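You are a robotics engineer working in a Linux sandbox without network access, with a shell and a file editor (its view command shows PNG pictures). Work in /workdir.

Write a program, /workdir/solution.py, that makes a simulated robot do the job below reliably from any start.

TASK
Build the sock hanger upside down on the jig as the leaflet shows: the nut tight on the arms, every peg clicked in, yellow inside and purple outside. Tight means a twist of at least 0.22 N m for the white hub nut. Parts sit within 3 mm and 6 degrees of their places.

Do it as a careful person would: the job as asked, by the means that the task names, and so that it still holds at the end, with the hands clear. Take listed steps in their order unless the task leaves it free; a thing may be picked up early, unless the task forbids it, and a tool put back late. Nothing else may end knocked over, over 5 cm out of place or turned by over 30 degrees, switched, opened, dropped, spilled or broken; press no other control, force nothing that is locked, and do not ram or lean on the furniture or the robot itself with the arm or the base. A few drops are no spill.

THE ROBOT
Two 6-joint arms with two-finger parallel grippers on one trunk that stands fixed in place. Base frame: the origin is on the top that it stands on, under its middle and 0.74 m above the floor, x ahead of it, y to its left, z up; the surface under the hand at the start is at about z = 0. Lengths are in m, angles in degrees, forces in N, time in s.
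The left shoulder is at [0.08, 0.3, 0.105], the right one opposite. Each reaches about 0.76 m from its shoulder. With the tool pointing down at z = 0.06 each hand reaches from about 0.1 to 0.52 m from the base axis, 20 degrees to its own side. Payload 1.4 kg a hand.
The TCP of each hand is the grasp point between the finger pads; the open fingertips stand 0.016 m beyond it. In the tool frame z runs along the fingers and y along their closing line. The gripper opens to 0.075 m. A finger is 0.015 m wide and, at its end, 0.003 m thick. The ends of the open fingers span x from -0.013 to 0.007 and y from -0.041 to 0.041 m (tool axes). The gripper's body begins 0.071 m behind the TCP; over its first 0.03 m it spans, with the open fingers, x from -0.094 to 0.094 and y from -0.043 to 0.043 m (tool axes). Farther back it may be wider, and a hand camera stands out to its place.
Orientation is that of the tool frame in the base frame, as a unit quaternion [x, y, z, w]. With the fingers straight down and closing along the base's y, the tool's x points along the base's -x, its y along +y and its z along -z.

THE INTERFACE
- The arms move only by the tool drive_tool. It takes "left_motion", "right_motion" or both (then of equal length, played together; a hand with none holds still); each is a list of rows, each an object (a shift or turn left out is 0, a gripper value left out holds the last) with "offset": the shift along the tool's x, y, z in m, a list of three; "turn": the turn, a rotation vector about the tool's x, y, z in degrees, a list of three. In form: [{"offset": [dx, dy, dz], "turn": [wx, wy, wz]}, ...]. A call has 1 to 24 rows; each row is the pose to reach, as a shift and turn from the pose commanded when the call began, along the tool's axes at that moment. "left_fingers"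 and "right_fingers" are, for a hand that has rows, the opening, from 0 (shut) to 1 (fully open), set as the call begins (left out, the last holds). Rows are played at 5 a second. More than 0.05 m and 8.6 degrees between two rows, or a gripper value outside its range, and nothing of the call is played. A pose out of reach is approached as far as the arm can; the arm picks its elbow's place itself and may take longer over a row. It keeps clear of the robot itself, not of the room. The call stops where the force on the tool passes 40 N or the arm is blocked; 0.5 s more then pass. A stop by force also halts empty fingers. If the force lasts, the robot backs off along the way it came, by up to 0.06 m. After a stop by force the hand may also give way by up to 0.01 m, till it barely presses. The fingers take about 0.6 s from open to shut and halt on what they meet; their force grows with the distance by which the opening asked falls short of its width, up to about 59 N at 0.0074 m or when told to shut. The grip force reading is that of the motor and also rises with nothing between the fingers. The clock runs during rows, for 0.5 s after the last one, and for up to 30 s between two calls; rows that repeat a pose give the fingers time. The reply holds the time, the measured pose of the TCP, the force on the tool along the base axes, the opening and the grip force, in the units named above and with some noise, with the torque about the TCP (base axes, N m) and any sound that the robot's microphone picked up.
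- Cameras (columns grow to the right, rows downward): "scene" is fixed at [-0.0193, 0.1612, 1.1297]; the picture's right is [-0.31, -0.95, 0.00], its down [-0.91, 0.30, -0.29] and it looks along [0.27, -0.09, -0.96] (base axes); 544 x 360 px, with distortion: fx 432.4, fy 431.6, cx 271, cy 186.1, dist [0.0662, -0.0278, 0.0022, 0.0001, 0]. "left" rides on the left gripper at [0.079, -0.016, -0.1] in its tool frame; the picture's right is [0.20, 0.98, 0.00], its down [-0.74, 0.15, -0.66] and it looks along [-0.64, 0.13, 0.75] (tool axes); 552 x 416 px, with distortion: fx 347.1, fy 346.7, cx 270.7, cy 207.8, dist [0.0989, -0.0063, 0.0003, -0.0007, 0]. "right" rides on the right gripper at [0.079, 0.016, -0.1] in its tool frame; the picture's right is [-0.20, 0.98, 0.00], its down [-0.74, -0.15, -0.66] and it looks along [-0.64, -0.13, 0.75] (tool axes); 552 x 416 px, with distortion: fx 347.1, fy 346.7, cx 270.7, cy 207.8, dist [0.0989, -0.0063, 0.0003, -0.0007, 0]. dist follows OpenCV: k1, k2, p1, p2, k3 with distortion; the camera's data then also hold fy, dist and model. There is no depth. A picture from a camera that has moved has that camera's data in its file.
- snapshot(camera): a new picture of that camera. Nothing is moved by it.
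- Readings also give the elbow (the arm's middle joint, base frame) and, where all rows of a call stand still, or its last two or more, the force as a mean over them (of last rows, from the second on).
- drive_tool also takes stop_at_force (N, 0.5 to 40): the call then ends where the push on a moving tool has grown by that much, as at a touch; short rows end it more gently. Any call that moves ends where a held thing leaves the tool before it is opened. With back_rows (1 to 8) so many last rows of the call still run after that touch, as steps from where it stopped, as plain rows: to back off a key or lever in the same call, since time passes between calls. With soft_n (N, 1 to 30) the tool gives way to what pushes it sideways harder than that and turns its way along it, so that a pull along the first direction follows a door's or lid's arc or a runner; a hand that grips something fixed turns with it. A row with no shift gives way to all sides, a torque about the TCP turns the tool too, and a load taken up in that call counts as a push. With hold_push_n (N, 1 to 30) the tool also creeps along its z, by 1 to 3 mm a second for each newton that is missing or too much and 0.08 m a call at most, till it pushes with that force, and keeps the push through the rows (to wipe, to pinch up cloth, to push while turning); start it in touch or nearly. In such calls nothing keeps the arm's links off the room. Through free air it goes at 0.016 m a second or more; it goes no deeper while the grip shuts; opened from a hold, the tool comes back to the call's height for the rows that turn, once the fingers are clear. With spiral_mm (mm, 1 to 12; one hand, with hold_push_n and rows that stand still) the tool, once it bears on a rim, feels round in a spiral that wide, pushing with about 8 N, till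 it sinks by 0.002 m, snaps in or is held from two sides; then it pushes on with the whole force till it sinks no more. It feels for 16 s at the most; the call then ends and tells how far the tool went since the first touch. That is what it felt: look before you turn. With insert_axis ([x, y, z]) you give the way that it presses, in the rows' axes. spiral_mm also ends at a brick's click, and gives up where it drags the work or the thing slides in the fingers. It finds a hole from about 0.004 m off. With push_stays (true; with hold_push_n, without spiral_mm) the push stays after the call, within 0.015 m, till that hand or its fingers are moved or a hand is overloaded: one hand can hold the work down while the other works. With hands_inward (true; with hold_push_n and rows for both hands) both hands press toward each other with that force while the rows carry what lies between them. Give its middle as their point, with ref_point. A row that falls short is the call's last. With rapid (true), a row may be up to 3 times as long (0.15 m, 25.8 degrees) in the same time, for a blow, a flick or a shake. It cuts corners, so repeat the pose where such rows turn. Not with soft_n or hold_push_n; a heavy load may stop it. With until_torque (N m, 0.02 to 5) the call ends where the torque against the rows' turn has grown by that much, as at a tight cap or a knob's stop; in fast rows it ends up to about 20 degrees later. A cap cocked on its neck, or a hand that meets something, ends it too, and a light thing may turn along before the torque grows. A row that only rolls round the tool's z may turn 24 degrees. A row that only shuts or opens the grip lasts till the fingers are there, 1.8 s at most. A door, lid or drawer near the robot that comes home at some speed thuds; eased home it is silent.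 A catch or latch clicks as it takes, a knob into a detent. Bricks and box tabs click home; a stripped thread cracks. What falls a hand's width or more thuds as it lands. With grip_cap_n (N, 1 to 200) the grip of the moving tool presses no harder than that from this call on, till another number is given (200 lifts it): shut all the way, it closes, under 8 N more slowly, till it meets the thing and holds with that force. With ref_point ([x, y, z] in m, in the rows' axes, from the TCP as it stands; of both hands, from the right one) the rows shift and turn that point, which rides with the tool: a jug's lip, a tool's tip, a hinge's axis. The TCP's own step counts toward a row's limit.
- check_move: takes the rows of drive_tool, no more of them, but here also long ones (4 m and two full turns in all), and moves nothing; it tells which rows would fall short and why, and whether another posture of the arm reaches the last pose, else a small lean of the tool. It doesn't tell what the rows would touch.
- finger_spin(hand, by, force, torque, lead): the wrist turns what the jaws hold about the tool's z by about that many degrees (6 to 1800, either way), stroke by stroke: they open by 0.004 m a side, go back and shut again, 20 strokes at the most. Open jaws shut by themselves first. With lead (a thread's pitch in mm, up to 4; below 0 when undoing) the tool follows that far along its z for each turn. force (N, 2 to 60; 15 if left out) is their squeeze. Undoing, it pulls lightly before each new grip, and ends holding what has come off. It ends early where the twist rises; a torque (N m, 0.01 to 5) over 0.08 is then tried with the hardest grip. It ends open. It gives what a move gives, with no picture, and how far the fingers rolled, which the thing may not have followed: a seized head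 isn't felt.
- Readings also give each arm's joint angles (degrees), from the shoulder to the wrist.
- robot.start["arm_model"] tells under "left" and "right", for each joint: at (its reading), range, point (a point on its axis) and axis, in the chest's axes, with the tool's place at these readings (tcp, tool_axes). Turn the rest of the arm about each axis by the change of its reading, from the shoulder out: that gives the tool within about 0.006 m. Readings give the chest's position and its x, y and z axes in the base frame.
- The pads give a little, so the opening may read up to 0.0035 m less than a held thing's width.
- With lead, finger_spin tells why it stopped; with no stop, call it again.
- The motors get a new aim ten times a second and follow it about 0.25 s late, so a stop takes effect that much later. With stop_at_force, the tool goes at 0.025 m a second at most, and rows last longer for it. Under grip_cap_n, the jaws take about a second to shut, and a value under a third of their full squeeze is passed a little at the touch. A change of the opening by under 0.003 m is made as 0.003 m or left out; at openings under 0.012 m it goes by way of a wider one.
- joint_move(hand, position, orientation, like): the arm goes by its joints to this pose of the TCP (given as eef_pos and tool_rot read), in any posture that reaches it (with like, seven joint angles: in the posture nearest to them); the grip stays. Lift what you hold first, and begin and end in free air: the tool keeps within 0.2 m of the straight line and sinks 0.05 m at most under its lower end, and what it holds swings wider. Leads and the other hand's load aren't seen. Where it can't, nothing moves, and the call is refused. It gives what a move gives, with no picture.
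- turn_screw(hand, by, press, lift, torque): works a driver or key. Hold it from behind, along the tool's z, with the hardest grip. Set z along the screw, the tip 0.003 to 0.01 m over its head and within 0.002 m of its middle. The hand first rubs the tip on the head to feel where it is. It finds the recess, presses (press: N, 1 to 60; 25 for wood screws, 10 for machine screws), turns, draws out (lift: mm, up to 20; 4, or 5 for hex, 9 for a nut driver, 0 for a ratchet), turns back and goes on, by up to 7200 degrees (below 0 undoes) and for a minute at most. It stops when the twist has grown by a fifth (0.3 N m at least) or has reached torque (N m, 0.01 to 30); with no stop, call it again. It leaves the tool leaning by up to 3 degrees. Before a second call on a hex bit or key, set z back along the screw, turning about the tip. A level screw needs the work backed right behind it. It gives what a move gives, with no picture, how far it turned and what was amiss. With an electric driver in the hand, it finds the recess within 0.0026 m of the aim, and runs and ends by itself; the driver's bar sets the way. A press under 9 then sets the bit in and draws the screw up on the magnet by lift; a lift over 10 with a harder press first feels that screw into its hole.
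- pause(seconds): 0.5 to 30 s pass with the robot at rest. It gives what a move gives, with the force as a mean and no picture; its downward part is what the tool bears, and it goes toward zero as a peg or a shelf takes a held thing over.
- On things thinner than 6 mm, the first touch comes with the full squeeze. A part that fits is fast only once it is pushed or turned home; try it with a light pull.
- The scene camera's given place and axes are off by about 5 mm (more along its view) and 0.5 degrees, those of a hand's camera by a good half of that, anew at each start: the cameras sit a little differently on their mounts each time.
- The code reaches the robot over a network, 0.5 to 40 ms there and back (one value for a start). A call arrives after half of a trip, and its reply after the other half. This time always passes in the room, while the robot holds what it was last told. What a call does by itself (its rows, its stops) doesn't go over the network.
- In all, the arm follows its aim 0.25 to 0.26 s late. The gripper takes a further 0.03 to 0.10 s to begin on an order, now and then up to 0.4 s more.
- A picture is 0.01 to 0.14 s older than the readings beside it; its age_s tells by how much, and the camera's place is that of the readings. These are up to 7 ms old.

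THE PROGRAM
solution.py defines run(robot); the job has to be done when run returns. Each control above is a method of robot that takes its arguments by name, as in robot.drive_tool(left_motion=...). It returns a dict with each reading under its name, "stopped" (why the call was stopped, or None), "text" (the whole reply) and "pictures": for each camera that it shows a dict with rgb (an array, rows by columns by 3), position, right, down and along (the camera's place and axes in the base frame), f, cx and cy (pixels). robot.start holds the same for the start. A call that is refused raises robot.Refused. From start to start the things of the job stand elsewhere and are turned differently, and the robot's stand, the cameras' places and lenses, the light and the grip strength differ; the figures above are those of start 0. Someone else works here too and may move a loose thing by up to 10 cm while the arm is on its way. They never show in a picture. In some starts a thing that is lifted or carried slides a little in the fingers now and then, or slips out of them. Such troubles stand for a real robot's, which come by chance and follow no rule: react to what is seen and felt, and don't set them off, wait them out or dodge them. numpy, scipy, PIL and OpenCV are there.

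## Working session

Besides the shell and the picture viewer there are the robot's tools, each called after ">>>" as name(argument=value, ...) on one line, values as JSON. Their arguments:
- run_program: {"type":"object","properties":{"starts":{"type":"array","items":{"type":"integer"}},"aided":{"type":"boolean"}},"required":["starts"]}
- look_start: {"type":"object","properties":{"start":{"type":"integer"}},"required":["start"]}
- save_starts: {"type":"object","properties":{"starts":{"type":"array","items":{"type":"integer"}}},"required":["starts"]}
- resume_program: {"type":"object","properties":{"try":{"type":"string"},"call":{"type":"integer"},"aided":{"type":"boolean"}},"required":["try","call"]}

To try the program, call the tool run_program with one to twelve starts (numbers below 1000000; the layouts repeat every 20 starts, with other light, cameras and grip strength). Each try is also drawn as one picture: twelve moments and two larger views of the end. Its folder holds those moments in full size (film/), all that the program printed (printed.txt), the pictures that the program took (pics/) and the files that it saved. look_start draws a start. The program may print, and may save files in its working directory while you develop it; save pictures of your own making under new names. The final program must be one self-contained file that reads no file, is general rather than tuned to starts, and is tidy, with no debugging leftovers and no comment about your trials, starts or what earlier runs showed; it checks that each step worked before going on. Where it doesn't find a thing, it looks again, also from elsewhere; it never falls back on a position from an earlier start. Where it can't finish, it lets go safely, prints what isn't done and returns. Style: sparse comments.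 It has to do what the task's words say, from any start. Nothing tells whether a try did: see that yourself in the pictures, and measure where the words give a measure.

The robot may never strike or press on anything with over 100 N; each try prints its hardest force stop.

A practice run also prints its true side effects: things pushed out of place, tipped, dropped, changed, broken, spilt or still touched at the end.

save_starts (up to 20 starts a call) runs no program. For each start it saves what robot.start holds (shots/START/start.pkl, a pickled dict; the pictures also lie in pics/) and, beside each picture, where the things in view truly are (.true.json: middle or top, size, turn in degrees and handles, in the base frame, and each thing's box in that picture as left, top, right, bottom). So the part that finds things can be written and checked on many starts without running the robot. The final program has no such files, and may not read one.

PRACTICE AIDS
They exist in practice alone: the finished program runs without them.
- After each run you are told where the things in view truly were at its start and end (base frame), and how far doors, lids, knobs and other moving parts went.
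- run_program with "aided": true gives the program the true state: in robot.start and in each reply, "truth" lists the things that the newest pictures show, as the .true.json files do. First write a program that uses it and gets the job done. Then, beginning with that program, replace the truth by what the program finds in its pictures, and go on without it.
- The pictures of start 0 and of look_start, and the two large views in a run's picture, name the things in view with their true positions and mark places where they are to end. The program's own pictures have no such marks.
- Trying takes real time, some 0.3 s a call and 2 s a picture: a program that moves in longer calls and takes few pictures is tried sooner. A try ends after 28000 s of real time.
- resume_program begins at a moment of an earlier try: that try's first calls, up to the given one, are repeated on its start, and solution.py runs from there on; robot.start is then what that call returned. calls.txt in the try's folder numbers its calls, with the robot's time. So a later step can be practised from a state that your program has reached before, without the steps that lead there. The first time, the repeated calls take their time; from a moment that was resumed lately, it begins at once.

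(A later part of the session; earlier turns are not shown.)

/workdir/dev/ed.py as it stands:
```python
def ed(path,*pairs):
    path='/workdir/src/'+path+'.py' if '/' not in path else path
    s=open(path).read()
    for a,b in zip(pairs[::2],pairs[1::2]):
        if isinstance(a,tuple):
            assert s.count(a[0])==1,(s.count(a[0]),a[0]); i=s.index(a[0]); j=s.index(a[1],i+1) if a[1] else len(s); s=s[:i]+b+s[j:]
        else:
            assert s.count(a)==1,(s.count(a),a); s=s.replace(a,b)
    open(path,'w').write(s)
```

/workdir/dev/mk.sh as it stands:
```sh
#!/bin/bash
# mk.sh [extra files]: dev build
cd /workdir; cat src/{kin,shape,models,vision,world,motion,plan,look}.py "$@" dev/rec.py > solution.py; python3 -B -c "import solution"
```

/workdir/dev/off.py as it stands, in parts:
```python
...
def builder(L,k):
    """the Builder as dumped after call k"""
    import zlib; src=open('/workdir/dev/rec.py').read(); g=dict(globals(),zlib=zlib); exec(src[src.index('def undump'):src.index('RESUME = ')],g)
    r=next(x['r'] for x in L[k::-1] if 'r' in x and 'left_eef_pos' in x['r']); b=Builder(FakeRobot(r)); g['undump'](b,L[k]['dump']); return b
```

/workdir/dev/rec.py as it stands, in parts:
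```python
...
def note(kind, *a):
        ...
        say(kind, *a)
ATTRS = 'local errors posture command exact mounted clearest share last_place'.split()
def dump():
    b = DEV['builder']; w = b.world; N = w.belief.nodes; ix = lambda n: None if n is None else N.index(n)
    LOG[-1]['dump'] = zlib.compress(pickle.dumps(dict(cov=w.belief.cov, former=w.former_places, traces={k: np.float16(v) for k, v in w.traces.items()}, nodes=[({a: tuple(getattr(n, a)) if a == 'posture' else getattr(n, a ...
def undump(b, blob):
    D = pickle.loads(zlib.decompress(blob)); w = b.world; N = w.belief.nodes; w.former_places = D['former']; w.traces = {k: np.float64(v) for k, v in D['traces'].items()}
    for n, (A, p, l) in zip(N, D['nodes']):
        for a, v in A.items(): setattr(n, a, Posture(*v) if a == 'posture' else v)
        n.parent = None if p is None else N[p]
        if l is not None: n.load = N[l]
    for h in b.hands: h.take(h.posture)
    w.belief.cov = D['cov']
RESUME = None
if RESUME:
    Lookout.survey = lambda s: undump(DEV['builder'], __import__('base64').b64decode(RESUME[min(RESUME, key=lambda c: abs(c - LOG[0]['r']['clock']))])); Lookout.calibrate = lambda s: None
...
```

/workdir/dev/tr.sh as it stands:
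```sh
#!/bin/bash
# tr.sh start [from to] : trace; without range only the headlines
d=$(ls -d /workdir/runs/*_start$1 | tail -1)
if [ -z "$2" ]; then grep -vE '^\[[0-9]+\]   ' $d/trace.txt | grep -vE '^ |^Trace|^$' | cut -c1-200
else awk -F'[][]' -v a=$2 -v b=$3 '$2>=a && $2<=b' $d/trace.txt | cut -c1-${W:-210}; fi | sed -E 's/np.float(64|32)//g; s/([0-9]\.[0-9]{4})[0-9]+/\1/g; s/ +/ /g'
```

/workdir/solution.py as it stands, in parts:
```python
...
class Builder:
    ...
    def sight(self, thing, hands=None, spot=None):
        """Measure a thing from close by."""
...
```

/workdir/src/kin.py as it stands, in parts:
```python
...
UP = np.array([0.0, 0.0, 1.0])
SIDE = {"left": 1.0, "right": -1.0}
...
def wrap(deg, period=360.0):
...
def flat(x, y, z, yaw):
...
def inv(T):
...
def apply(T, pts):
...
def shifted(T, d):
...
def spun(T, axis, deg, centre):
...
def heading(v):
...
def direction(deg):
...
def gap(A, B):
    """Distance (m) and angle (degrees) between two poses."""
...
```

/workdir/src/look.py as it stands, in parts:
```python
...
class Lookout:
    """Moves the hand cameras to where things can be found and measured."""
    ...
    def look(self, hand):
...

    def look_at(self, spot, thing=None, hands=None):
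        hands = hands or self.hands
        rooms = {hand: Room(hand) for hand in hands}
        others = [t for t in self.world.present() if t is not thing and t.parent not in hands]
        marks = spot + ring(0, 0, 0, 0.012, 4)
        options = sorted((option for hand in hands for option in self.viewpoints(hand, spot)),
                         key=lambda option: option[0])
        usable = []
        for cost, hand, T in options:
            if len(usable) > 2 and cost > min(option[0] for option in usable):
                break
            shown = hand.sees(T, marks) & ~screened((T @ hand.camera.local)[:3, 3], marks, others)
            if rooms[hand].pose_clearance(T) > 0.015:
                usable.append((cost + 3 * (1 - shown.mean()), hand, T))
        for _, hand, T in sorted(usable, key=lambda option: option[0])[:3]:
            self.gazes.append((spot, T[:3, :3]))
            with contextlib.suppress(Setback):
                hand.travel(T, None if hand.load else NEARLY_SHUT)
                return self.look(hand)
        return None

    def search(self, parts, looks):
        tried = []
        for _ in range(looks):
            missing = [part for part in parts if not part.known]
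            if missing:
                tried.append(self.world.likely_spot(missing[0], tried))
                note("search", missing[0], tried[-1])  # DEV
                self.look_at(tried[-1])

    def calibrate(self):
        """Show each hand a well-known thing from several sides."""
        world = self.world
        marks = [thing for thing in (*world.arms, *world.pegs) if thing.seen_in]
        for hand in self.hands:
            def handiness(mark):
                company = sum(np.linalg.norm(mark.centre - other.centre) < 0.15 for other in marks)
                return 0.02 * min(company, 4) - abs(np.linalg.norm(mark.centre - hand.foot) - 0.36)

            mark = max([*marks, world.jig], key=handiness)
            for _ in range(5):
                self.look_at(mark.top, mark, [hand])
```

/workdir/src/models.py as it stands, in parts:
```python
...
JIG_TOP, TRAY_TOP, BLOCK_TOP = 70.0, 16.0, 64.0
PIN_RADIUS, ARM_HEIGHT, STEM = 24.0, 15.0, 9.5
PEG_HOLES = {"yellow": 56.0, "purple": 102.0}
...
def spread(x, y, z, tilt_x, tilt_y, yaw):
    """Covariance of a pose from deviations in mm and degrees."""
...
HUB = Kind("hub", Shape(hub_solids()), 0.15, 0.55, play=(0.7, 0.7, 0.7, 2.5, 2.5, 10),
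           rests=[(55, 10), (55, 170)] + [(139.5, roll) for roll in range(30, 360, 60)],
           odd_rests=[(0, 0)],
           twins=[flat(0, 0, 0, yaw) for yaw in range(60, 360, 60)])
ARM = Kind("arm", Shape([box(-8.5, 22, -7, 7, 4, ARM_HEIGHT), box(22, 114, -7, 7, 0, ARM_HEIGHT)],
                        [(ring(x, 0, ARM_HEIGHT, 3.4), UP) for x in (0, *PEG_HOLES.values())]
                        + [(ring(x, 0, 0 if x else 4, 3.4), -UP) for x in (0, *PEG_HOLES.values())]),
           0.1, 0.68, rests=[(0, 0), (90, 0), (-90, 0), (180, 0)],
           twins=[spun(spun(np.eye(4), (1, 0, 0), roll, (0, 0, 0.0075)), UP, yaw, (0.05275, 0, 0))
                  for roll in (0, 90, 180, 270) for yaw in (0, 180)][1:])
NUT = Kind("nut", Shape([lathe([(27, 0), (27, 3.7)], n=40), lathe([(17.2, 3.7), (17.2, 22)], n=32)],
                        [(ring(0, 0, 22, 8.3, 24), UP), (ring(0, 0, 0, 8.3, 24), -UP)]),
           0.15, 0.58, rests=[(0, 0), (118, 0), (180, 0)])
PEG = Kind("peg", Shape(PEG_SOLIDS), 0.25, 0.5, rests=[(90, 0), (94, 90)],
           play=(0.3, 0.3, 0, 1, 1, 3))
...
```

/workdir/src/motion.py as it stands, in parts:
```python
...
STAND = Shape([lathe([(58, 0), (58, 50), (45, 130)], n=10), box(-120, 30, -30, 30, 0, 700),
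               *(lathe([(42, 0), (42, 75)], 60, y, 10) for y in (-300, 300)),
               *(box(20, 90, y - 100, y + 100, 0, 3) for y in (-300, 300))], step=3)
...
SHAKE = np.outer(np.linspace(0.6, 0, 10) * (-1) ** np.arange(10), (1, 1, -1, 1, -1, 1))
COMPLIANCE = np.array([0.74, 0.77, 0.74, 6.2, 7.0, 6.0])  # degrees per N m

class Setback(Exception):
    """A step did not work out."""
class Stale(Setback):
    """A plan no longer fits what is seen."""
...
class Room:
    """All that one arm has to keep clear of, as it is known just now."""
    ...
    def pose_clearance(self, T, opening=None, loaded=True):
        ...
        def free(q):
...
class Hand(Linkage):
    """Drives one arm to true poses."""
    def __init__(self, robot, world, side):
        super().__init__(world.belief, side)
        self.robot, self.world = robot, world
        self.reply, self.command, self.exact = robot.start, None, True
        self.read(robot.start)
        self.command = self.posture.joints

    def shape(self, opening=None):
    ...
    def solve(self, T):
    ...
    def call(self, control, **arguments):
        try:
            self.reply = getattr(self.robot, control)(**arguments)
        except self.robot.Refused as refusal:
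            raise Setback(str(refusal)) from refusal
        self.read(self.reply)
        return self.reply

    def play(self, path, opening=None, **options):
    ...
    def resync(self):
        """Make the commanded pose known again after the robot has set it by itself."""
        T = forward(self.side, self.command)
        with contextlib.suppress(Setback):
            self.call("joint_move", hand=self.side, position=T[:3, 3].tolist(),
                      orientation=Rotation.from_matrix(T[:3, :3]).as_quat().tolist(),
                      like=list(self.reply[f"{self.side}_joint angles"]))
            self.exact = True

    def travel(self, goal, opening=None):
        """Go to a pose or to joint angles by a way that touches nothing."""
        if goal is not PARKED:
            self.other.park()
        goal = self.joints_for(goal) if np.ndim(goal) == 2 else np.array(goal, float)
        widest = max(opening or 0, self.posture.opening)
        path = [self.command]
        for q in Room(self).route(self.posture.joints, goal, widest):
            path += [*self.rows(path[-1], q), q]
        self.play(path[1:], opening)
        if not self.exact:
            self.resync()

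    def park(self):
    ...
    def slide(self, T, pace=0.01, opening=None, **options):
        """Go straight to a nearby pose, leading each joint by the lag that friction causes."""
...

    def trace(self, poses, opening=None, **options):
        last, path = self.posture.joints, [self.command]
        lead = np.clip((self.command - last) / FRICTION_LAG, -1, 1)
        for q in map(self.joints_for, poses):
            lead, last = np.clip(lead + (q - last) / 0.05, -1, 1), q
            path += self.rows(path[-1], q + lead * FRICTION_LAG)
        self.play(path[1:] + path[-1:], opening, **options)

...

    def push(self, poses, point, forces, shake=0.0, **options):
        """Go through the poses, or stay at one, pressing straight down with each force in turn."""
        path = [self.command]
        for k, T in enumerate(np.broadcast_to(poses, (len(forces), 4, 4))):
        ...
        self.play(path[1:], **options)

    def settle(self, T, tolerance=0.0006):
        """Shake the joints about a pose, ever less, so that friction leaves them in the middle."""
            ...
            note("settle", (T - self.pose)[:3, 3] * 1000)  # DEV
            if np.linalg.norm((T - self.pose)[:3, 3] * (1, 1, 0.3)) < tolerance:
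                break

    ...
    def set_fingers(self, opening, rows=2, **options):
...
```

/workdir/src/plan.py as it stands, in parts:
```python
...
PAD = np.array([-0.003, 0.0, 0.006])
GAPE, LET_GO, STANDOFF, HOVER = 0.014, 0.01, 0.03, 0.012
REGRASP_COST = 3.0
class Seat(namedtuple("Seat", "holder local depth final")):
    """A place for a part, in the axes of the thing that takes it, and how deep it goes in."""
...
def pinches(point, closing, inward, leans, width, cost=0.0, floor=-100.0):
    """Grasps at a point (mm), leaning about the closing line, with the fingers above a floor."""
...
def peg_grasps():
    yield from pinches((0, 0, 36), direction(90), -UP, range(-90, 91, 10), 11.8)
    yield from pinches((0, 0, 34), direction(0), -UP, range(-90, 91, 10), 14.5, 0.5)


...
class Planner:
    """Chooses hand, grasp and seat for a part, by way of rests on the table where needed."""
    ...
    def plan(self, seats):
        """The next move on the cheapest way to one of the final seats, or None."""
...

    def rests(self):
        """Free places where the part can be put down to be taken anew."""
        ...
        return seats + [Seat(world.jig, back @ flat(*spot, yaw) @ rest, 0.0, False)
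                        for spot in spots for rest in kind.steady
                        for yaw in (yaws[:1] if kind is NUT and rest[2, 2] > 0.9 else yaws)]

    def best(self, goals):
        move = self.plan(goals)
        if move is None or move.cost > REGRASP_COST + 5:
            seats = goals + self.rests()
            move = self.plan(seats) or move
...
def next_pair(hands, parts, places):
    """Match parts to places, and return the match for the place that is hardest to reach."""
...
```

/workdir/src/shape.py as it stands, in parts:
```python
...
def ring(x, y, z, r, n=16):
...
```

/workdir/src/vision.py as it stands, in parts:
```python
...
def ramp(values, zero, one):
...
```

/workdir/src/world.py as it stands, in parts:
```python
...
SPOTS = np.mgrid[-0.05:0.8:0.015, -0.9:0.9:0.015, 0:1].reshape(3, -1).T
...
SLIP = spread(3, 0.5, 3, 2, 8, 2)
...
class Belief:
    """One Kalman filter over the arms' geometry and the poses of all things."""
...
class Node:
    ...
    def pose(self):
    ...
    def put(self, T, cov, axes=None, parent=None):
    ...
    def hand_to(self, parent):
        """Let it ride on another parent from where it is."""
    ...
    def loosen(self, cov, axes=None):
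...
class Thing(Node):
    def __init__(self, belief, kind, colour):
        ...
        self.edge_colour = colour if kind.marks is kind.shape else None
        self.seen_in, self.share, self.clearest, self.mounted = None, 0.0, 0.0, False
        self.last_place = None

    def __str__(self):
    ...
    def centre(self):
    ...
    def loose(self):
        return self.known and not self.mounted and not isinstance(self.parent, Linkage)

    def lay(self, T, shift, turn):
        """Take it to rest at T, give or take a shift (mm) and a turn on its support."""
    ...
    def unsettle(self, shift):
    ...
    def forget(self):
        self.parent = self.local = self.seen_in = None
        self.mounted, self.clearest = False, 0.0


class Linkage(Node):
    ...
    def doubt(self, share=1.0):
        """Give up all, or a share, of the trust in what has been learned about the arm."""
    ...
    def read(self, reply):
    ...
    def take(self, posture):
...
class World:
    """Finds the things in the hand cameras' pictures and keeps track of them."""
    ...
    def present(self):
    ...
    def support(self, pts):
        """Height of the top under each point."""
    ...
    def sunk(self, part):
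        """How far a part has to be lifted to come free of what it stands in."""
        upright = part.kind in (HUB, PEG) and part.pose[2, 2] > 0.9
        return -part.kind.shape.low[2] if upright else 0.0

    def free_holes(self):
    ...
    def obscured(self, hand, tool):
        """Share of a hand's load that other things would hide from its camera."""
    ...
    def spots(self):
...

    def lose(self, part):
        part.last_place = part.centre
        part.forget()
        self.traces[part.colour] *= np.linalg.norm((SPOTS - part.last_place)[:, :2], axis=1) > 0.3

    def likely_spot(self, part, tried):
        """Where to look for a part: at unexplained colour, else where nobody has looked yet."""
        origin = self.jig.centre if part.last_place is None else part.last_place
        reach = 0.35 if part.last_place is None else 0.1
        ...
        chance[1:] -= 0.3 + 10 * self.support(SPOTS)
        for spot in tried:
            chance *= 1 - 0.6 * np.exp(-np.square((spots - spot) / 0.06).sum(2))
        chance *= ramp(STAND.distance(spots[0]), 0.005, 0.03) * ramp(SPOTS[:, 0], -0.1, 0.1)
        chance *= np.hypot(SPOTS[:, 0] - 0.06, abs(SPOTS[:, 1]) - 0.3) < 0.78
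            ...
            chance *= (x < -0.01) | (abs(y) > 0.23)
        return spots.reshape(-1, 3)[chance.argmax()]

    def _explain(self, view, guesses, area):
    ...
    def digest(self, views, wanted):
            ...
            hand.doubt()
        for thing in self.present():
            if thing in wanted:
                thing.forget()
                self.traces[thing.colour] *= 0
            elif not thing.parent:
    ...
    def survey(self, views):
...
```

```bash
cd /workdir
cp src/task.py dev/task_v1.py; cat > src/task.py <<'E'


# ----------------------------------------------------------------- the job

GRIP_PLAY = spread(0.6, 0.3, 0.6, 1, 2, 1)
SEAT_PLAY = {HUB: spread(0.4, 0.4, 0.1, 0.2, 0.2, 1), ARM: spread(0.4, 0.4, 0.1, 0.4, 0.2, 1.5),
             NUT: spread(0.3, 0.3, 3, 1, 1, 1), PEG: spread(0.3, 0.3, 0.2, 1, 1, 3)}
ENTERED = {HUB: 0.004, ARM: 0.0028, NUT: 0.007, PEG: 0.008}
SPIRAL = [np.interp(k, (0, 18, 23), (0.3, 1, 0)) * direction(55 * k) for k in range(24)]
CLICK_FORCES = (8, 14, 20, 26, 32)
NUT_START, PITCH, NUT_GAPE = 0.027, 0.002, 0.046
TIGHT = 0.5  # N m as read, which includes up to 0.15 of joint friction
FULL_GRIP, LIGHT_GRIP = 200, 14


class Builder:
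    def __init__(self, robot):
        self.world = World(Belief())
        self.hands = left, right = [Hand(robot, self.world, side) for side in SIDE]
        left.other, right.other = right, left
        self.lookout = Lookout(self.world, self.hands)
        self.look, self.sight = self.lookout.look, self.lookout.sight
        self.tight = False

    def pick(self, part, hand, grasp):
        world, planned = self.world, part.pose

        def tool(back):
            if not part.known or (np.array(gap(part.pose, planned)) > (0.008, 6)).any():
                raise Stale(f"the {part} lies otherwise than thought")
            return part.pose @ grasp.entry @ pose(None, (0, 0, -back))

        if not (part.parent or self.sight(part, [hand])):
            world.lose(part)
        hand.travel(tool(STANDOFF), grasp.opening)
        self.look(hand)
        hand.settle(tool(0.018), 0.0015)
        self.look(hand)
        goal, rise = tool(0), world.sunk(part) + HOVER
        try:
            hand.slide(goal, 0.005)
            hand.settle(goal, 0.002)
            if gap(hand.pose, goal)[0] > 0.005:
                raise Setback(f"the fingers did not get round the {part}")
            hand.set_fingers(grasp.width + 0.004)
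            before = hand.pose
            width = hand.set_fingers(0.0, rows=4, grip_cap_n=FULL_GRIP)
            note("gripped", part, width, grasp.width, gap(hand.pose, goal))  # DEV
            if not -0.004 < width - grasp.width < 0.002:
                raise Setback(f"the grip on the {part} failed")
        except Setback:
            hand.set_fingers(grasp.opening)
            part.unsettle(4)
            hand.back_off()
            raise
        world.former_places.append(part.centre)
        part.hand_to(hand)
        dragged = np.r_[(inv(before) @ hand.pose)[:3, 3], 0, 0, 0]
        part.loosen(GRIP_PLAY + np.outer(dragged, dragged) / 2, hand.pose)
        if grasp.entry is not grasp.tool:
            part.put(hand.pose @ inv(grasp.tool), SLIP, hand.pose, hand)
        hand.load = part
        hand.slide(shifted(hand.pose, UP * rise), 0.005)
        self.look(hand)

    def hover(self, part, hand, seat):
        """Hold the part over its seat, high enough for the camera to see how it lies in the hand."""
        room = Room(hand)
        tools = [shifted(seat.pose, UP * (seat.depth + HOVER * k)) @ inv(part.local)
                 for k in range(1, 7)]
        hand.travel(min(tools, key=lambda T: (
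            self.world.obscured(hand, T) + 3 * T[2, 3] + (room.pose_clearance(T) < 0.002))))
        self.look(hand)

    def insert(self, part, hand, seat):
        """Lower the part into its seat, rubbing it round in a spiral if it stands on the rim."""
        def tool(height):
            return shifted(seat.pose, height * UP) @ inv(part.local)

        def miss():
            return part.pose[:3, 3] - seat.pose[:3, 3]

        hand.slide(tool(seat.depth + 0.005))
        self.look(hand)
        hand.settle(tool(seat.depth + 0.003), 0.0006 if seat.depth else 0.002)
        for radius in (0.0, 0.004, 0.006):
            for aim in np.arange(miss()[2] - 0.015, -0.015, -0.015).clip(0):
                hand.slide(tool(aim), 0.003)
                if miss()[2] > aim + 0.005:
                    break
            if not seat.depth:
                return True
            ways = SPIRAL if radius else SPIRAL[:len(SHAKE)]
            hand.push([shifted(tool(max(miss()[2] - 0.008, 0)), radius * way) for way in ways],
                      part.pose[:3, 3], [3] * (len(ways) - 2) + [1, 1], shake=not radius)
            self.look(hand)
            note("down", radius, miss() * 1000)  # DEV
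            entered = miss()[2] < ENTERED[part.kind]
            if part.kind is PEG and seat.final and (entered or radius):
                entered = self.click(hand, shifted(tool(0), miss() * (1, 1, 0) * bool(radius)))
            if entered:
                return True
        hand.slide(shifted(hand.pose, UP * (seat.depth + HOVER - miss()[2])))
        return False

    def click(self, hand, T):
        """Press the held peg ever harder until it snaps in."""
        point, snaps = hand.load.pose[:3, 3], hand.sounds.count("snap")
        for force in CLICK_FORCES:
            hand.push(T, point, [force] * 2)
            if hand.sounds.count("snap") > snaps:
                break
        hand.push(T, point, [force + 2, force + 2, *np.linspace(force, 1, 5), 1])
        note("click", force, hand.sounds.count("snap") - snaps, hand.load.pose[2, 3] - point[2])  # DEV
        return hand.sounds.count("snap") > snaps

    def set_down(self, part, hand, seat):
        grip = part.local
        self.hover(part, hand, seat)
        if (np.array(gap(part.local, grip)) > (0.004, 4)).any():
            raise Stale(f"the {part} has slid in the fingers")
        if not self.insert(part, hand, seat):
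            part.loosen(SLIP / 4, hand.pose)
            seat.holder.unsettle(1.0)
            hand.doubt(0.03)
            raise Setback(f"the {part} does not go in")
        hand.load = None
        part.hand_to(seat.holder)
        if seat.depth:
            part.loosen(spread(1, 1, 1, 2, 2, 2))
        else:
            part.lay(seat.pose, 4, 5)
        if part.kind is PEG and seat.depth:
            self.seat(part, seat)
        hand.set_fingers(hand.posture.opening + LET_GO)
        hand.back_off()
        view = self.look(hand)
        if seat.depth and part.kind is not PEG:
            self.confirm(part, seat, view)

    def seat(self, part, seat):
        part.put(seat.pose, SEAT_PLAY[part.kind], parent=seat.holder)
        part.seat = seat if seat.final else None

    def confirm(self, part, seat, view=None):
        """Count a part as mounted once it is seen to sit in its seat."""
        if not (view and part.seen_in is view or part.known and self.sight(part)):
            self.world.lose(part)
            raise Setback(f"the {part} is not in its place")
        shift, turn = gap(part.pose, seat.pose)
        note("seated", part, (part.pose - seat.pose)[:3, 3] * 1000, turn)  # DEV
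        if shift > ENTERED[part.kind] + 0.001 or turn > (2.5 if part.kind is ARM else 6):
            raise Setback(f"the {part} sits askew")
        self.seat(part, seat)

    def install(self, part, seats, shunned):
        """Bring a part to one of the seats, putting it down on the way as often as needed."""
        stops = []
        for _ in range(12):
            self.lookout.search([part], 8)
            if not part.known:
                raise Setback(f"the {part} was not found")
            planner = Planner(self.hands, part, shunned)
            weary = planner.held and shunned and len(shunned) % 3 == 0 and not stops
            move = None if weary else planner.best(seats, stops)
            if move is None and planner.held:
                move = planner.unload(stops)
            if move is None:
                raise Setback(f"the {part} can't be reached")
            note("move", part, move)  # DEV
            stops = [move.seat._replace(final=False)] if not move.seat.final else stops
            try:
                if planner.held:
                    self.set_down(part, move.hand, move.seat)
                else:
                    self.pick(part, move.hand, move.grasp)
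            except Stale as stale:
                note("stale", stale)  # DEV
            except Setback:
                shunned.append((move.hand, move.grasp))
                raise
            if part.seat:
                return
        raise Setback(f"the {part} does not stay as it is put")

    def fill(self, parts, places):
        """Fill each place, a list of equally good seats, with one of the parts."""
        world = self.world
        shunned, failures = {part: [] for part in parts}, dict.fromkeys(parts, 0)
        while free := [part for part in parts if not part.seat]:
            empty = [place for place in places if not any(
                part.seat and gap(part.pose, place[0].pose)[0] < 0.01 for part in parts)]
            part, ready = free[0], [hand.load for hand in self.hands if hand.load]
            try:
                if not ready:
                    self.lookout.search(free, 3 if any(part.known for part in free) else 12)
                    rank = {part: failures[part] // 2 - (world.support(part.centre) > 0.05)
                            for part in free if part.known}
                    ready = [part for part in rank if rank[part] == min(rank.values())]
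                if not ready:
                    raise Setback(f"the {part} was not found")
                part, seats = next_pair(self.hands, ready, empty)
                self.install(part, seats, shunned[part])
            except Setback as setback:
                note("setback", setback)  # DEV
                failures[part] += 1
                if failures[part] > 8:
                    raise

    def recheck(self, parts):
        """Look at the mounted parts once more; those that have left their seats count as loose."""
        for part in parts:
            seat, part.seat = part.seat, None
            part.loosen(spread(0.5, 0.5, 1.5, 1, 1, 2))
            with contextlib.suppress(Setback):
                self.confirm(part, seat)
        return all(part.seat for part in parts)

    def nut_height(self):
        return (inv(self.world.hub.pose) @ self.world.nut.pose)[2, 3]

    def about_stud(self, T, deg):
        """The pose T after it has been screwed down with the nut by so many degrees."""
        hub = self.world.hub.pose
        return shifted(spun(T, hub[:3, 2], -deg, hub[:3, 3]), -UP * PITCH * deg / 360)

    def swing(self, hand, start, first, last, push=0.0, **options):
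        turns = np.linspace(first, last, int(abs(last - first) / 7) + 2)[1:]
        hand.push([self.about_stud(start, deg) for deg in turns], self.world.nut.centre,
                  [push] * len(turns), **options)

    def stroke_plan(self):
        """The hand, its grip on the nut and the sweep of the longest turning stroke."""
        world, options = self.world, []
        turns = np.arange(0, 720, 10)
        drop = self.nut_height() - ARM_HEIGHT / 1000
        for hand, lean in itertools.product(self.hands, range(-40, 41, 10)):
            room = Room(hand, [world.nut, world.hub])
            grasp = next(pinches((0, 0, 0), direction(90), -UP, [lean], 34.4, floor=8))
            grips = [flat(0, 0, 0, -deg) @ grasp.tool for deg in turns[:36]]
            fine = [all(hand.solve(U)[1] > 4 for U in (T, T @ flat(0, 0, -STANDOFF, 0)))
                    and room.pose_clearance(shifted(T, -drop * UP), NUT_GAPE) > 0.002
                    for T in world.nut.pose @ grips] * 2
            for k, grip in enumerate(grips):
                sweep = min(10 * (fine[k:] + [False]).index(False) - 10, 165)
                options.append((sweep - 1.5 * abs(lean), hand, grip, sweep))
        _, hand, grip, sweep = max(options, key=lambda option: (option[3] > 20, option[0]))
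        if sweep <= 20:
            raise Setback("the nut can't be reached for turning")
        return hand, grip, sweep

    def stroke(self, hand, start, sweep, firm):
        """Turn the nut until it resists; a firm stroke goes in small steps, up to the full torque."""
        hand.set_fingers(0.0, rows=4, grip_cap_n=FULL_GRIP if firm else LIGHT_GRIP)
        if not firm:
            with contextlib.suppress(Setback):
                self.swing(hand, start, 0, sweep, 1.0, until_torque=0.12)
                return False
            return True
        deg, torques = 0, [0.0]
        while deg < sweep and min(torques[-2:]) < TIGHT and torques[-1] < 1.4 * TIGHT:
            deg += np.interp(torques[-1], (0.2, TIGHT), (3, 1))
            hand.push(self.about_stud(start, deg), self.world.nut.centre, [1, 1])
            torques.append(hand.reply[f"{hand.side}_moment"][2])
        note("torques", np.array(torques))  # DEV
        hand.push(self.about_stud(start, deg - torques[-1] * 6), self.world.nut.centre, [1, 1])
        return torques[-1] >= TIGHT

    def screw(self):
        """Run the nut down onto the arms and tighten it."""
        nut, firm = self.world.nut, False
        hand, grip, sweep = self.stroke_plan()
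        hand.travel(nut.pose @ grip @ flat(0, 0, -STANDOFF, 0), NUT_GAPE)
        self.look(hand)
        for _ in range(8 + 3200 // sweep):
            start = nut.pose @ grip
            hand.slide(start, 0.005)
            hand.settle(start, 0.001)
            try:
                resisted = self.stroke(hand, start, sweep, firm)
            finally:
                hand.set_fingers(NUT_GAPE)
            self.swing(hand, start, wrap(heading(start[:3, 1]) - heading(hand.pose[:3, 1])), 0)
            hand.resync()
            nut.loosen(spread(0.1, 0.1, 1.5, 0.3, 0.3, 0))
            self.look(hand)
            note("stroke", sweep, firm, resisted, self.nut_height())  # DEV
            if firm and resisted:
                break
            firm = resisted
        else:
            raise Setback("the nut does not come tight")
        hand.back_off()
        nut.loosen(spread(0.1, 0.1, 1.5, 0.3, 0.3, 0))
        self.sight(nut)
        note("tight", self.nut_height())  # DEV
        if self.nut_height() > ARM_HEIGHT / 1000 + 0.002:
            raise Setback("the nut binds above the arms")
        self.tight = True

    def mount(self, parts, places):
        for _ in range(3):
            self.fill(parts, places)
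            if self.recheck(parts):
                return
        self.fill(parts, places)

    def build(self):
        world = self.world
        self.lookout.survey()
        self.lookout.calibrate()
        # Tightening turns the hub to the end of its play, so it is set down halfway there.
        self.fill([world.hub], [[Seat(world.jig, flat(0, 0, JIG_TOP / 1000, yaw - 0.7), 0.058, True)
                                 for yaw in (0, 180)]])
        if not world.nut.seat:  # DEV
          self.mount(world.arms, [
            [Seat(world.hub, flat(*direction(yaw) * PIN_RADIUS / 1000, yaw), 0.009, True)]
            for yaw in range(0, 360, 60)])
        self.fill([world.nut], [[Seat(world.hub, flat(0, 0, NUT_START, yaw), 0.014, True)
                                 for yaw in range(0, 360, 15)]])
        note("mark")  # DEV
        for attempt in itertools.count(1):
            try:
                if not self.tight:
                    self.screw()
                break
            except Setback as setback:
                note("setback", setback)  # DEV
                if attempt > 2:
                    raise
        for part in (world.hub, *world.arms):
            part.loosen(SEAT_PLAY[part.kind])
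        for colour, x in PEG_HOLES.items():
            self.fill([peg for peg in world.pegs if peg.colour == colour], [
                [Seat(arm, flat(x / 1000, 0, ARM_HEIGHT / 1000, yaw), STEM / 1000, True)
                 for yaw in (0, 180)] for arm in world.arms])

    def withdraw(self):
        """Put down whatever is held and take the hands away."""
        for hand in self.hands * 3:
            with contextlib.suppress(Setback):
                if hand.load and (move := Planner(self.hands, hand.load).unload()):
                    self.set_down(hand.load, hand, move.seat)
                hand.park()

    def undone(self):
        missing = [str(part) for part in self.world.parts if not part.seat]
        steps = [f"{missing.count(name)} x {name} not mounted" for name in dict.fromkeys(missing)]
        return steps + ["nut not tight"] * (not self.tight)


def run(robot):
    builder = Builder(robot)
    DEV["builder"] = builder  # DEV
    try:
        builder.build()
    except Setback as setback:
        print(f"Stopped: {setback}.")
    builder.withdraw()
    undone = builder.undone()
    print("Not done: " + ", ".join(undone) if undone else "The sock hanger is built.")
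E
cd dev; python3 - <<'E'
from ed import ed
ed('world','''        self.seen_in, self.share, self.clearest, self.mounted = None, 0.0, 0.0, False
        self.last_place = None
''','''        self.seen_in = self.seat = self.last_place = None
        self.share = self.clearest = 0.0
''','not self.mounted and','not self.seat and',
'''        self.parent = self.local = self.seen_in = None
        self.mounted, self.clearest = False, 0.0
''','''        self.parent = self.local = self.seen_in = self.seat = None
        self.clearest = 0.0
''',
('    def lose(self','    def likely_spot'),'''    def lose(self, part):
        if part.known:
            part.last_place = part.centre
            part.forget()
            near = np.linalg.norm((SPOTS - part.last_place)[:, :2], axis=1) < 0.3
            self.traces[part.colour][..., near] = 0

''','def likely_spot(self, part, tried):','def likely_spot(self, part):',
('        for spot in tried:','        chance *= ramp(STAND'),'''        for thing in self.present():
            if thing.colour == part.colour and thing in self.parts:
                chance *= thing.kind.shape.distance(apply(inv(thing.pose), spots[0])) > 0.02
''','''        return spots.reshape(-1, 3)[chance.argmax()]
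''','''        spot = spots.reshape(-1, 3)[chance.argmax()]
        near = np.exp(-np.square((spots - spot) / 0.06).sum(2))
        looks += near * (0.5 + 0.5 * looks)
        return spot
''',
'''        return -part.kind.shape.low[2] if upright else 0.0
''','''        if part.parent is self.hub:
            return 0.009 if part.kind is ARM else 0.014
        return -part.kind.shape.low[2] if upright else 0.0
''')
ed('motion','''        self.reply, self.command, self.exact = robot.start, None, True
''','''        self.reply, self.exact, self.sounds = robot.start, False, ""
''','''        self.read(self.reply)
''','''        self.read(self.reply)
        self.sounds += str(self.reply.get("heard", ""))
''','''        with contextlib.suppress(Setback):
            self.call("joint_move", hand=self.side, position=T[:3, 3].tolist(),
                      orientation=Rotation.from_matrix(T[:3, :3]).as_quat().tolist(),
                      like=list(self.reply[f"{self.side}_joint angles"]))
''','''        with contextlib.suppress(Setback):
            if not self.exact:
                self.call("joint_move", hand=self.side, position=T[:3, 3].tolist(),
                          orientation=Rotation.from_matrix(T[:3, :3]).as_quat().tolist(),
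                          like=list(self.reply[f"{self.side}_joint angles"]))
''','''        if not self.exact:
            self.resync()
''','''        self.resync()
''','''    def trace(self''','''    def back_off(self):
        for distance in (STANDOFF, STANDOFF / 2):
            with contextlib.suppress(Setback):
                return self.slide(self.pose @ pose(None, (0, 0, -distance)), 0.006)
        return None

    def trace(self''','* (1, 1, 0.3))','* (1, 1, 0.15))','shake=0.0','shake=False',
'''COMPLIANCE = np''','''STANDOFF = 0.03
COMPLIANCE = np''')
ed('plan','GAPE, LET_GO, STANDOFF, HOVER = 0.014, 0.01, 0.03, 0.012','GAPE, LET_GO, HOVER = 0.014, 0.01, 0.012',
'range(-90, 91, 10), 11.8)','range(-90, 91, 10), 11.8, 0.2)','range(-90, 91, 10), 14.5, 0.5)','range(-90, 91, 10), 15.5)',
'''    def best(self, goals):''','''    def unload(self, stops=()):
        """A move that puts the held part down, if need be in a way that it can't stay in."""
        T = self.part.pose
        rests = [*stops, *self.rests()]
        lowest = apply(T, self.part.kind.shape.corners)[:, 2].min()
        T = shifted(T, -np.append(self.part.centre[:2], lowest))
        for seats in (rests, self.rests([T])):
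            move = self.plan([seat._replace(final=True) for seat in seats])
            if move:
                return move._replace(seat=move.seat._replace(final=False))
        return None

    def best(self, goals, stops=()):''','seats = goals + self.rests()','seats = [*goals, *stops, *self.rests()]',
'    def rests(self):','    def rests(self, attitudes=None):','for rest in kind.steady\n','for rest in attitudes or kind.steady\n')
ed('look','def look_at(self, spot, thing=None, hands=None):','def look_at(self, spot, size, thing=None, hands=None):',
'marks = spot + ring(0, 0, 0, 0.012, 4)','marks = spot + np.vstack([ring(0, 0, 0, 0.01, 4), ring(0, 0, 0, size, 8)])',
'cost + 3 * (1 - shown.mean())','cost + 6 * (1 - shown.mean())',
('    def search(self','    def calibrate'),'''    def sight(self, thing, hands=None):
        """Measure a thing from close by."""
        for _ in range(4):
            size = min(thing.kind.shape.radius, 0.035)
            view = self.look_at((thing.centre + thing.top) / 2, size, thing, hands)
            if not thing.known or view and thing.seen_in is view:
                return thing.known
        return False

    def search(self, parts, looks):
        for _ in range(looks):
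            if part := next((part for part in parts if not part.known), None):
                spot = self.world.likely_spot(part)
                note("search", part, spot)  # DEV
                self.look_at(spot, part.kind.shape.radius + 0.015)

''','self.look_at(mark.top, mark, [hand])','self.look_at(mark.top, 0.02, mark, [hand])')
ed('/workdir/dev/rec.py',"command exact mounted clearest","command exact clearest",
"former=w.former_places,","former=w.former_places, tight=b.tight, seats={ix(p): (ix(p.seat.holder), *p.seat[1:]) for p in w.parts if p.seat},",
"    for h in b.hands: h.take(h.posture)\n","    for h in b.hands: h.take(h.posture)\n    b.tight = D.get('tight')\n    for k, s in D.get('seats', {}).items(): N[k].seat = Seat(N[s[0]], *s[1:])\n")
E
grep -n mounted ../src/[wmplv]*.py; ./mk.sh src/task.py
```

```text
(no output)
```

>>> run_program(starts=[5,0,4,8], aided=true)

```text
start 5: the program ran to its end; ended at 562 s after 310 calls; force stops 0; side effects: none; picture: runs/022_start5/film.png
truly, at the start (base frame, m): hanger hub middle [0.395, -0.145, 0.056], turned -90.0 degrees; hanger arm middle [0.134, 0.287, 0.008], turned -96.0 degrees; hanger arm middle [0.105, 0.43, 0.008], turned 164.0 degrees; hanger arm middle [0.456, 0.228, 0.008], turned 80.0 degrees; hanger arm middle [0.492, 0.422, 0.008], turned -166.0 degrees; hanger arm middle [0.39, 0.458, 0.008], turned -94.0 degrees; white hub nut middle [0.439, -0.283, 0.011], turned 136.0 degrees; yellow hanger peg middle [0.225, -0.19, 0.037], turned -90.0 degrees; yellow hanger peg middle [0.177, -0.24, 0.037], turned -90.0 degrees; yellow hanger peg middle [0.225, -0.29, 0.037], turned -90.0 degrees; yellow hanger peg middle [0.273, -0.19, 0.037], turned -90.0 degrees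; yellow hanger peg middle [0.273, -0.24, 0.037], turned -90.0 degrees; purple hanger peg middle [0.177, -0.19, 0.037], turned -90.0 degrees; purple hanger peg middle [0.177, -0.29, 0.037], turned -90.0 degrees; purple hanger peg middle [0.225, -0.14, 0.037], turned -90.0 degrees; purple hanger peg middle [0.225, -0.24, 0.037], turned -90.0 degrees
truly, at the end (base frame, m): hanger hub middle [0.289, 0.1, 0.062], turned -90.0 degrees; hanger arm middle [0.356, 0.061, 0.078], turned -31.0 degrees; hanger arm middle [0.356, 0.139, 0.078], turned 30.0 degrees; hanger arm middle [0.223, 0.062, 0.078], turned -150.0 degrees; hanger arm middle [0.223, 0.139, 0.078], turned 150.0 degrees; hanger arm middle [0.29, 0.177, 0.078], turned 90.0 degrees; white hub nut middle [0.439, -0.283, 0.011], turned 136.0 degrees; yellow hanger peg middle [0.177, -0.14, 0.037], turned -90.0 degrees; yellow hanger peg middle [0.225, -0.19, 0.037], turned -90.0 degrees; yellow hanger peg middle [0.177, -0.24, 0.037], turned -90.0 degrees; yellow hanger peg middle [0.225, -0.29, 0.037], turned -90.0 degrees; yellow hanger peg middle [0.273, -0.19, 0.037], turned -90.0 degrees; yellow hanger peg middle [0.273, -0.24, 0.037], turned -90.0 degrees; purple hanger peg middle [0.177, -0.19, 0.037], turned -90.0 degrees; purple hanger peg middle [0.177, -0.29, 0.037], turned -90.0 degrees; purple hanger peg middle [0.225, -0.14, 0.037], turned -90.0 degrees
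Stopped: the arm can't be reached.
Not done: 1 x nut not mounted, 1 x arm not mounted, 6 x yellow peg not mounted, 6 x purple peg not mounted, nut not tight
cpu 89

start 0: the program ran to its end; ended at 395 s after 231 calls; force stops 0; side effects: dryer arm is still touched; picture: runs/022_start0/film.png
truly, at the start (base frame, m): hanger hub middle [0.376, -0.387, 0.029], turned 163.0 degrees; hanger arm middle [0.1, 0.109, 0.008], turned 26.0 degrees; hanger arm middle [0.329, 0.235, 0.008], turned 178.0 degrees; hanger arm middle [0.3, 0.304, 0.008], turned -22.0 degrees; hanger arm middle [0.316, 0.483, 0.008], turned 88.0 degrees; hanger arm middle [0.494, 0.342, 0.008], turned -86.0 degrees; hanger arm middle [0.172, 0.302, 0.008], turned 54.0 degrees; white hub nut middle [0.504, 0.048, 0.011], turned 153.0 degrees; yellow hanger peg middle [0.227, -0.19, 0.037], turned -90.0 degrees; yellow hanger peg middle [0.275, -0.24, 0.037], turned -90.0 degrees; yellow hanger peg middle [0.227, -0.29, 0.037], turned -90.0 degrees; yellow hanger peg middle [0.275, -0.34, 0.037], turned -90.0 degrees; yellow hanger peg middle [0.323, -0.24, 0.037], turned -90.0 degrees; yellow hanger peg middle [0.323, -0.29, 0.037], turned -90.0 degrees; purple hanger peg middle [0.227, -0.24, 0.037], turned -90.0 degrees; purple hanger peg middle [0.227, -0.34, 0.037], turned -90.0 degrees
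truly, at the end (base frame, m): hanger hub middle [0.34, 0.05, 0.062], turned -91.0 degrees; hanger arm middle [0.195, 0.084, 0.018], turned 26.0 degrees; hanger arm middle [0.329, 0.235, 0.008], turned 178.0 degrees; hanger arm middle [0.407, 0.012, 0.078], turned -29.0 degrees; hanger arm middle [0.339, -0.026, 0.078], turned -90.0 degrees; hanger arm middle [0.494, 0.342, 0.008], turned -86.0 degrees; hanger arm middle [0.407, 0.088, 0.078], turned 29.0 degrees; white hub nut middle [0.504, 0.048, 0.011], turned 153.0 degrees; yellow hanger peg middle [0.227, -0.19, 0.037], turned -90.0 degrees; yellow hanger peg middle [0.275, -0.24, 0.037], turned -90.0 degrees; yellow hanger peg middle [0.227, -0.29, 0.037], turned -90.0 degrees; yellow hanger peg middle [0.275, -0.34, 0.037], turned -90.0 degrees; yellow hanger peg middle [0.323, -0.24, 0.037], turned -90.0 degrees; yellow hanger peg middle [0.323, -0.29, 0.037], turned -90.0 degrees; purple hanger peg middle [0.227, -0.24, 0.037], turned -90.0 degrees; purple hanger peg middle [0.227, -0.34, 0.037], turned -90.0 degrees
Stopped: no clear way.
Not done: 1 x nut not mounted, 3 x arm not mounted, 6 x yellow peg not mounted, 6 x purple peg not mounted, nut not tight
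cpu 51

start 4: the program ran to its end; ended at 897 s after 362 calls; force stops 0; side effects: dryer hub is still touched; picture: runs/022_start4/film.png
truly, at the start (base frame, m): hanger hub middle [0.434, -0.271, 0.041], turned -78.0 degrees; hanger arm middle [0.282, 0.274, 0.008], turned 119.0 degrees; hanger arm middle [0.124, 0.215, 0.008], turned 90.0 degrees; hanger arm middle [0.506, 0.335, 0.008], turned -169.0 degrees; hanger arm middle [0.44, 0.242, 0.008], turned 1.0 degrees; hanger arm middle [0.381, 0.455, 0.008], turned 10.0 degrees; white hub nut middle [0.65, -0.242, 0.011], turned -3.0 degrees; yellow hanger peg middle [0.277, -0.19, 0.037], turned -90.0 degrees; yellow hanger peg middle [0.325, -0.24, 0.037], turned -90.0 degrees; yellow hanger peg middle [0.277, -0.29, 0.037], turned -90.0 degrees; yellow hanger peg middle [0.325, -0.34, 0.037], turned -90.0 degrees; yellow hanger peg middle [0.373, -0.24, 0.037], turned -90.0 degrees; yellow hanger peg middle [0.373, -0.29, 0.037], turned -90.0 degrees; purple hanger peg middle [0.277, -0.24, 0.037], turned -90.0 degrees; purple hanger peg middle [0.277, -0.34, 0.037], turned -90.0 degrees; purple hanger peg middle [0.325, -0.19, 0.037], turned -90.0 degrees
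truly, at the end (base frame, m): hanger hub middle [0.235, -0.502, 0.178], turned -49.0 degrees; hanger arm middle [0.282, 0.274, 0.008], turned 119.0 degrees; hanger arm middle [0.25, 0.372, 0.008], turned -9.0 degrees; hanger arm middle [0.124, 0.215, 0.008], turned 90.0 degrees; hanger arm middle [0.506, 0.335, 0.008], turned -169.0 degrees; hanger arm middle [0.44, 0.242, 0.008], turned 1.0 degrees; hanger arm middle [0.381, 0.455, 0.008], turned 10.0 degrees; white hub nut middle [0.65, -0.242, 0.011], turned -3.0 degrees; yellow hanger peg middle [0.283, -0.198, 0.038], turned -108.0 degrees; yellow hanger peg middle [0.26, -0.094, 0.006], turned -70.0 degrees; yellow hanger peg middle [0.219, -0.278, 0.006], turned 174.0 degrees; yellow hanger peg middle [0.325, -0.34, 0.037], turned -90.0 degrees; yellow hanger peg middle [0.373, -0.24, 0.037], turned -90.0 degrees; yellow hanger peg middle [0.373, -0.29, 0.037], turned -90.0 degrees; purple hanger peg middle [0.308, -0.248, 0.024], turned -51.0 degrees; purple hanger peg middle [0.268, -0.382, 0.013], turned -35.0 degrees
Stopped: the hub was not found.
Not done: 1 x hub not mounted, 1 x nut not mounted, 6 x arm not mounted, 6 x yellow peg not mounted, 6 x purple peg not mounted, nut not tight
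cpu 239

start 8: the program ran to its end; ended at 806 s after 343 calls; force stops 0; side effects: dryer hub is still touched; picture: runs/022_start8/film.png
truly, at the start (base frame, m): hanger hub middle [0.26, -0.342, 0.041], turned -5.0 degrees; hanger arm middle [0.484, 0.574, 0.008], turned -49.0 degrees; hanger arm middle [0.437, 0.328, 0.008], turned -26.0 degrees; hanger arm middle [0.406, 0.432, 0.008], turned -48.0 degrees; hanger arm middle [0.178, 0.455, 0.008], turned -125.0 degrees; hanger arm middle [0.292, 0.435, 0.008], turned 79.0 degrees; hanger arm middle [0.219, 0.314, 0.008], turned -7.0 degrees; white hub nut middle [0.169, -0.121, 0.011], turned 28.0 degrees; yellow hanger peg middle [0.277, -0.09, 0.037], turned -90.0 degrees; yellow hanger peg middle [0.325, -0.14, 0.037], turned -90.0 degrees; yellow hanger peg middle [0.277, -0.19, 0.037], turned -90.0 degrees; yellow hanger peg middle [0.325, -0.24, 0.037], turned -90.0 degrees; yellow hanger peg middle [0.373, -0.14, 0.037], turned -90.0 degrees; yellow hanger peg middle [0.373, -0.19, 0.037], turned -90.0 degrees; purple hanger peg middle [0.277, -0.14, 0.037], turned -90.0 degrees; purple hanger peg middle [0.277, -0.24, 0.037], turned -90.0 degrees
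truly, at the end (base frame, m): hanger hub middle [0.205, -0.509, 0.189], turned -88.0 degrees; hanger arm middle [0.484, 0.574, 0.008], turned -49.0 degrees; hanger arm middle [0.437, 0.328, 0.008], turned -26.0 degrees; hanger arm middle [0.406, 0.432, 0.008], turned -48.0 degrees; hanger arm middle [0.178, 0.455, 0.008], turned -125.0 degrees; hanger arm middle [0.292, 0.435, 0.008], turned 79.0 degrees; hanger arm middle [0.219, 0.314, 0.008], turned -7.0 degrees; white hub nut middle [0.169, -0.121, 0.011], turned 28.0 degrees; yellow hanger peg middle [0.366, -0.139, 0.038], turned -105.0 degrees; yellow hanger peg middle [0.373, -0.19, 0.037], turned -90.0 degrees; purple hanger peg middle [0.335, -0.099, 0.038], turned -77.0 degrees; purple hanger peg middle [0.382, -0.099, 0.038], turned -94.0 degrees; purple hanger peg middle [0.372, -0.243, 0.038], turned -90.0 degrees
Stopped: the hub was not found.
Not done: 1 x hub not mounted, 1 x nut not mounted, 6 x arm not mounted, 6 x yellow peg not mounted, 6 x purple peg not mounted, nut not tight
cpu 241
```

```bash
cd /workdir/dev; for s in 4 8; do ./tr.sh $s | grep -v search | head -12 | tail -n +3| cut -c1-170; echo; done; ./tr.sh 0 | grep -B3 -m2 SETB | cut -c1-170;  ./tr.sh 5 | grep -B3 -m2 SETB | cut -c1-170
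```

```text
[72] PICK hub [ 0.43 -0.27 0.04] right cost 16.55 w 0.012 at [ 13. 0. -13.] lean 5 40 to [0.37 0.02 0.1 ] tilt 140 139 False cpu 30
[82] gripped hub 0.0108 0.012 ((0.0007), 0.1218)
[84] PUT hub [ 0.44 -0.27 0.05] right cost 0.3374 w 0.0108 at [ 12.62 -0.23 -13.35] lean 4 5 to [ 0.16 -0.06 0.03] tilt 139 139 False cpu 33
[94] PICK hub [ 0.16 -0.06 0.04] right cost 16.07 w 0.012 at [ 13. 0. -13.] lean 4 40 to [0.32 0.03 0.1 ] tilt 139 139 False cpu 41
[102] stale the hub lies otherwise than thought
[121] SETBACK the hub was not found ['install']
[125] gone yellow peg 0.0
[125] gone purple peg 0.0
[125] gone purple peg 0.1529
[129] gone yellow peg 0.0664

[74] PICK hub [ 0.26 -0.34 0.04] right cost 16.76 w 0.012 at [ 13. 0. -13.] lean 4 40 to [0.38 0.11 0.1 ] tilt 139 139 False cpu 40
[84] gripped hub 0.011 0.012 ((0.0013), 0.3246)
[86] PUT hub [ 0.26 -0.34 0.05] right cost 0.3481 w 0.011 at [ 12.89 -0.66 -14.29] lean 5 5 to [ 0.29 -0.34 0.03] tilt 139 139 False cpu 44
[95] PICK hub [ 0.29 -0.34 0.04] right cost 16.59 w 0.012 at [ 13. 0. -13.] lean 4 40 to [0.32 0.08 0.1 ] tilt 139 139 False cpu 50
[104] stale the hub lies otherwise than thought
[120] SETBACK the hub was not found ['install']
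[145] SETBACK the hub was not found []
[170] SETBACK the hub was not found []
[197] SETBACK the hub was not found []
[207] gone yellow peg 0.0

[151] down 0 [0.19 0.36 5.35]
[154] down 0.004 [0.37 0.42 5.33]
[157] down 0.006 [0.5 0.29 5.31]
[158] SETBACK the arm does not go in ['install', 'set_down']
--
[193] seated arm [-0.9 -0.14 -1.96] 1.063
[193] PICK arm [0.1 0.11 0.01] left cost 1.877 w 0.014 at [56. 0. 13.85] lean 10 10 to [0.34 0.07 0.07] tilt 0 0 True cpu 39
[203] gripped arm 0 0.014 ((0.0005), 0.0848)
[205] SETBACK the grip on the arm failed ['install', 'pick']
[156] slip 0.6603 0.7778 ((0.0003), 0.9743)
[156] down 0 [ 0.6 0.97 -1.2 ]
[159] seated arm [-0.02 1.83 -1.31] 4.989
[159] SETBACK the arm sits askew ['install', 'set_down', 'confirm']
--
[179] down 0 [ 0.53 -0.73 -1.07]
[182] seated arm [ 0.7 -0.5 -0.84] 0.7673
[182] PICK arm [0.1 0.43 0.01] left cost 1.558 w 0.014 at [40. 0. 12.4] lean 0 1 to [0.31 0.11 0.07] tilt 0 1 True cpu 53
[188] SETBACK left hand out of reach, approached as far as the arm can ['install', 'pick', 'settle', 'play']
```

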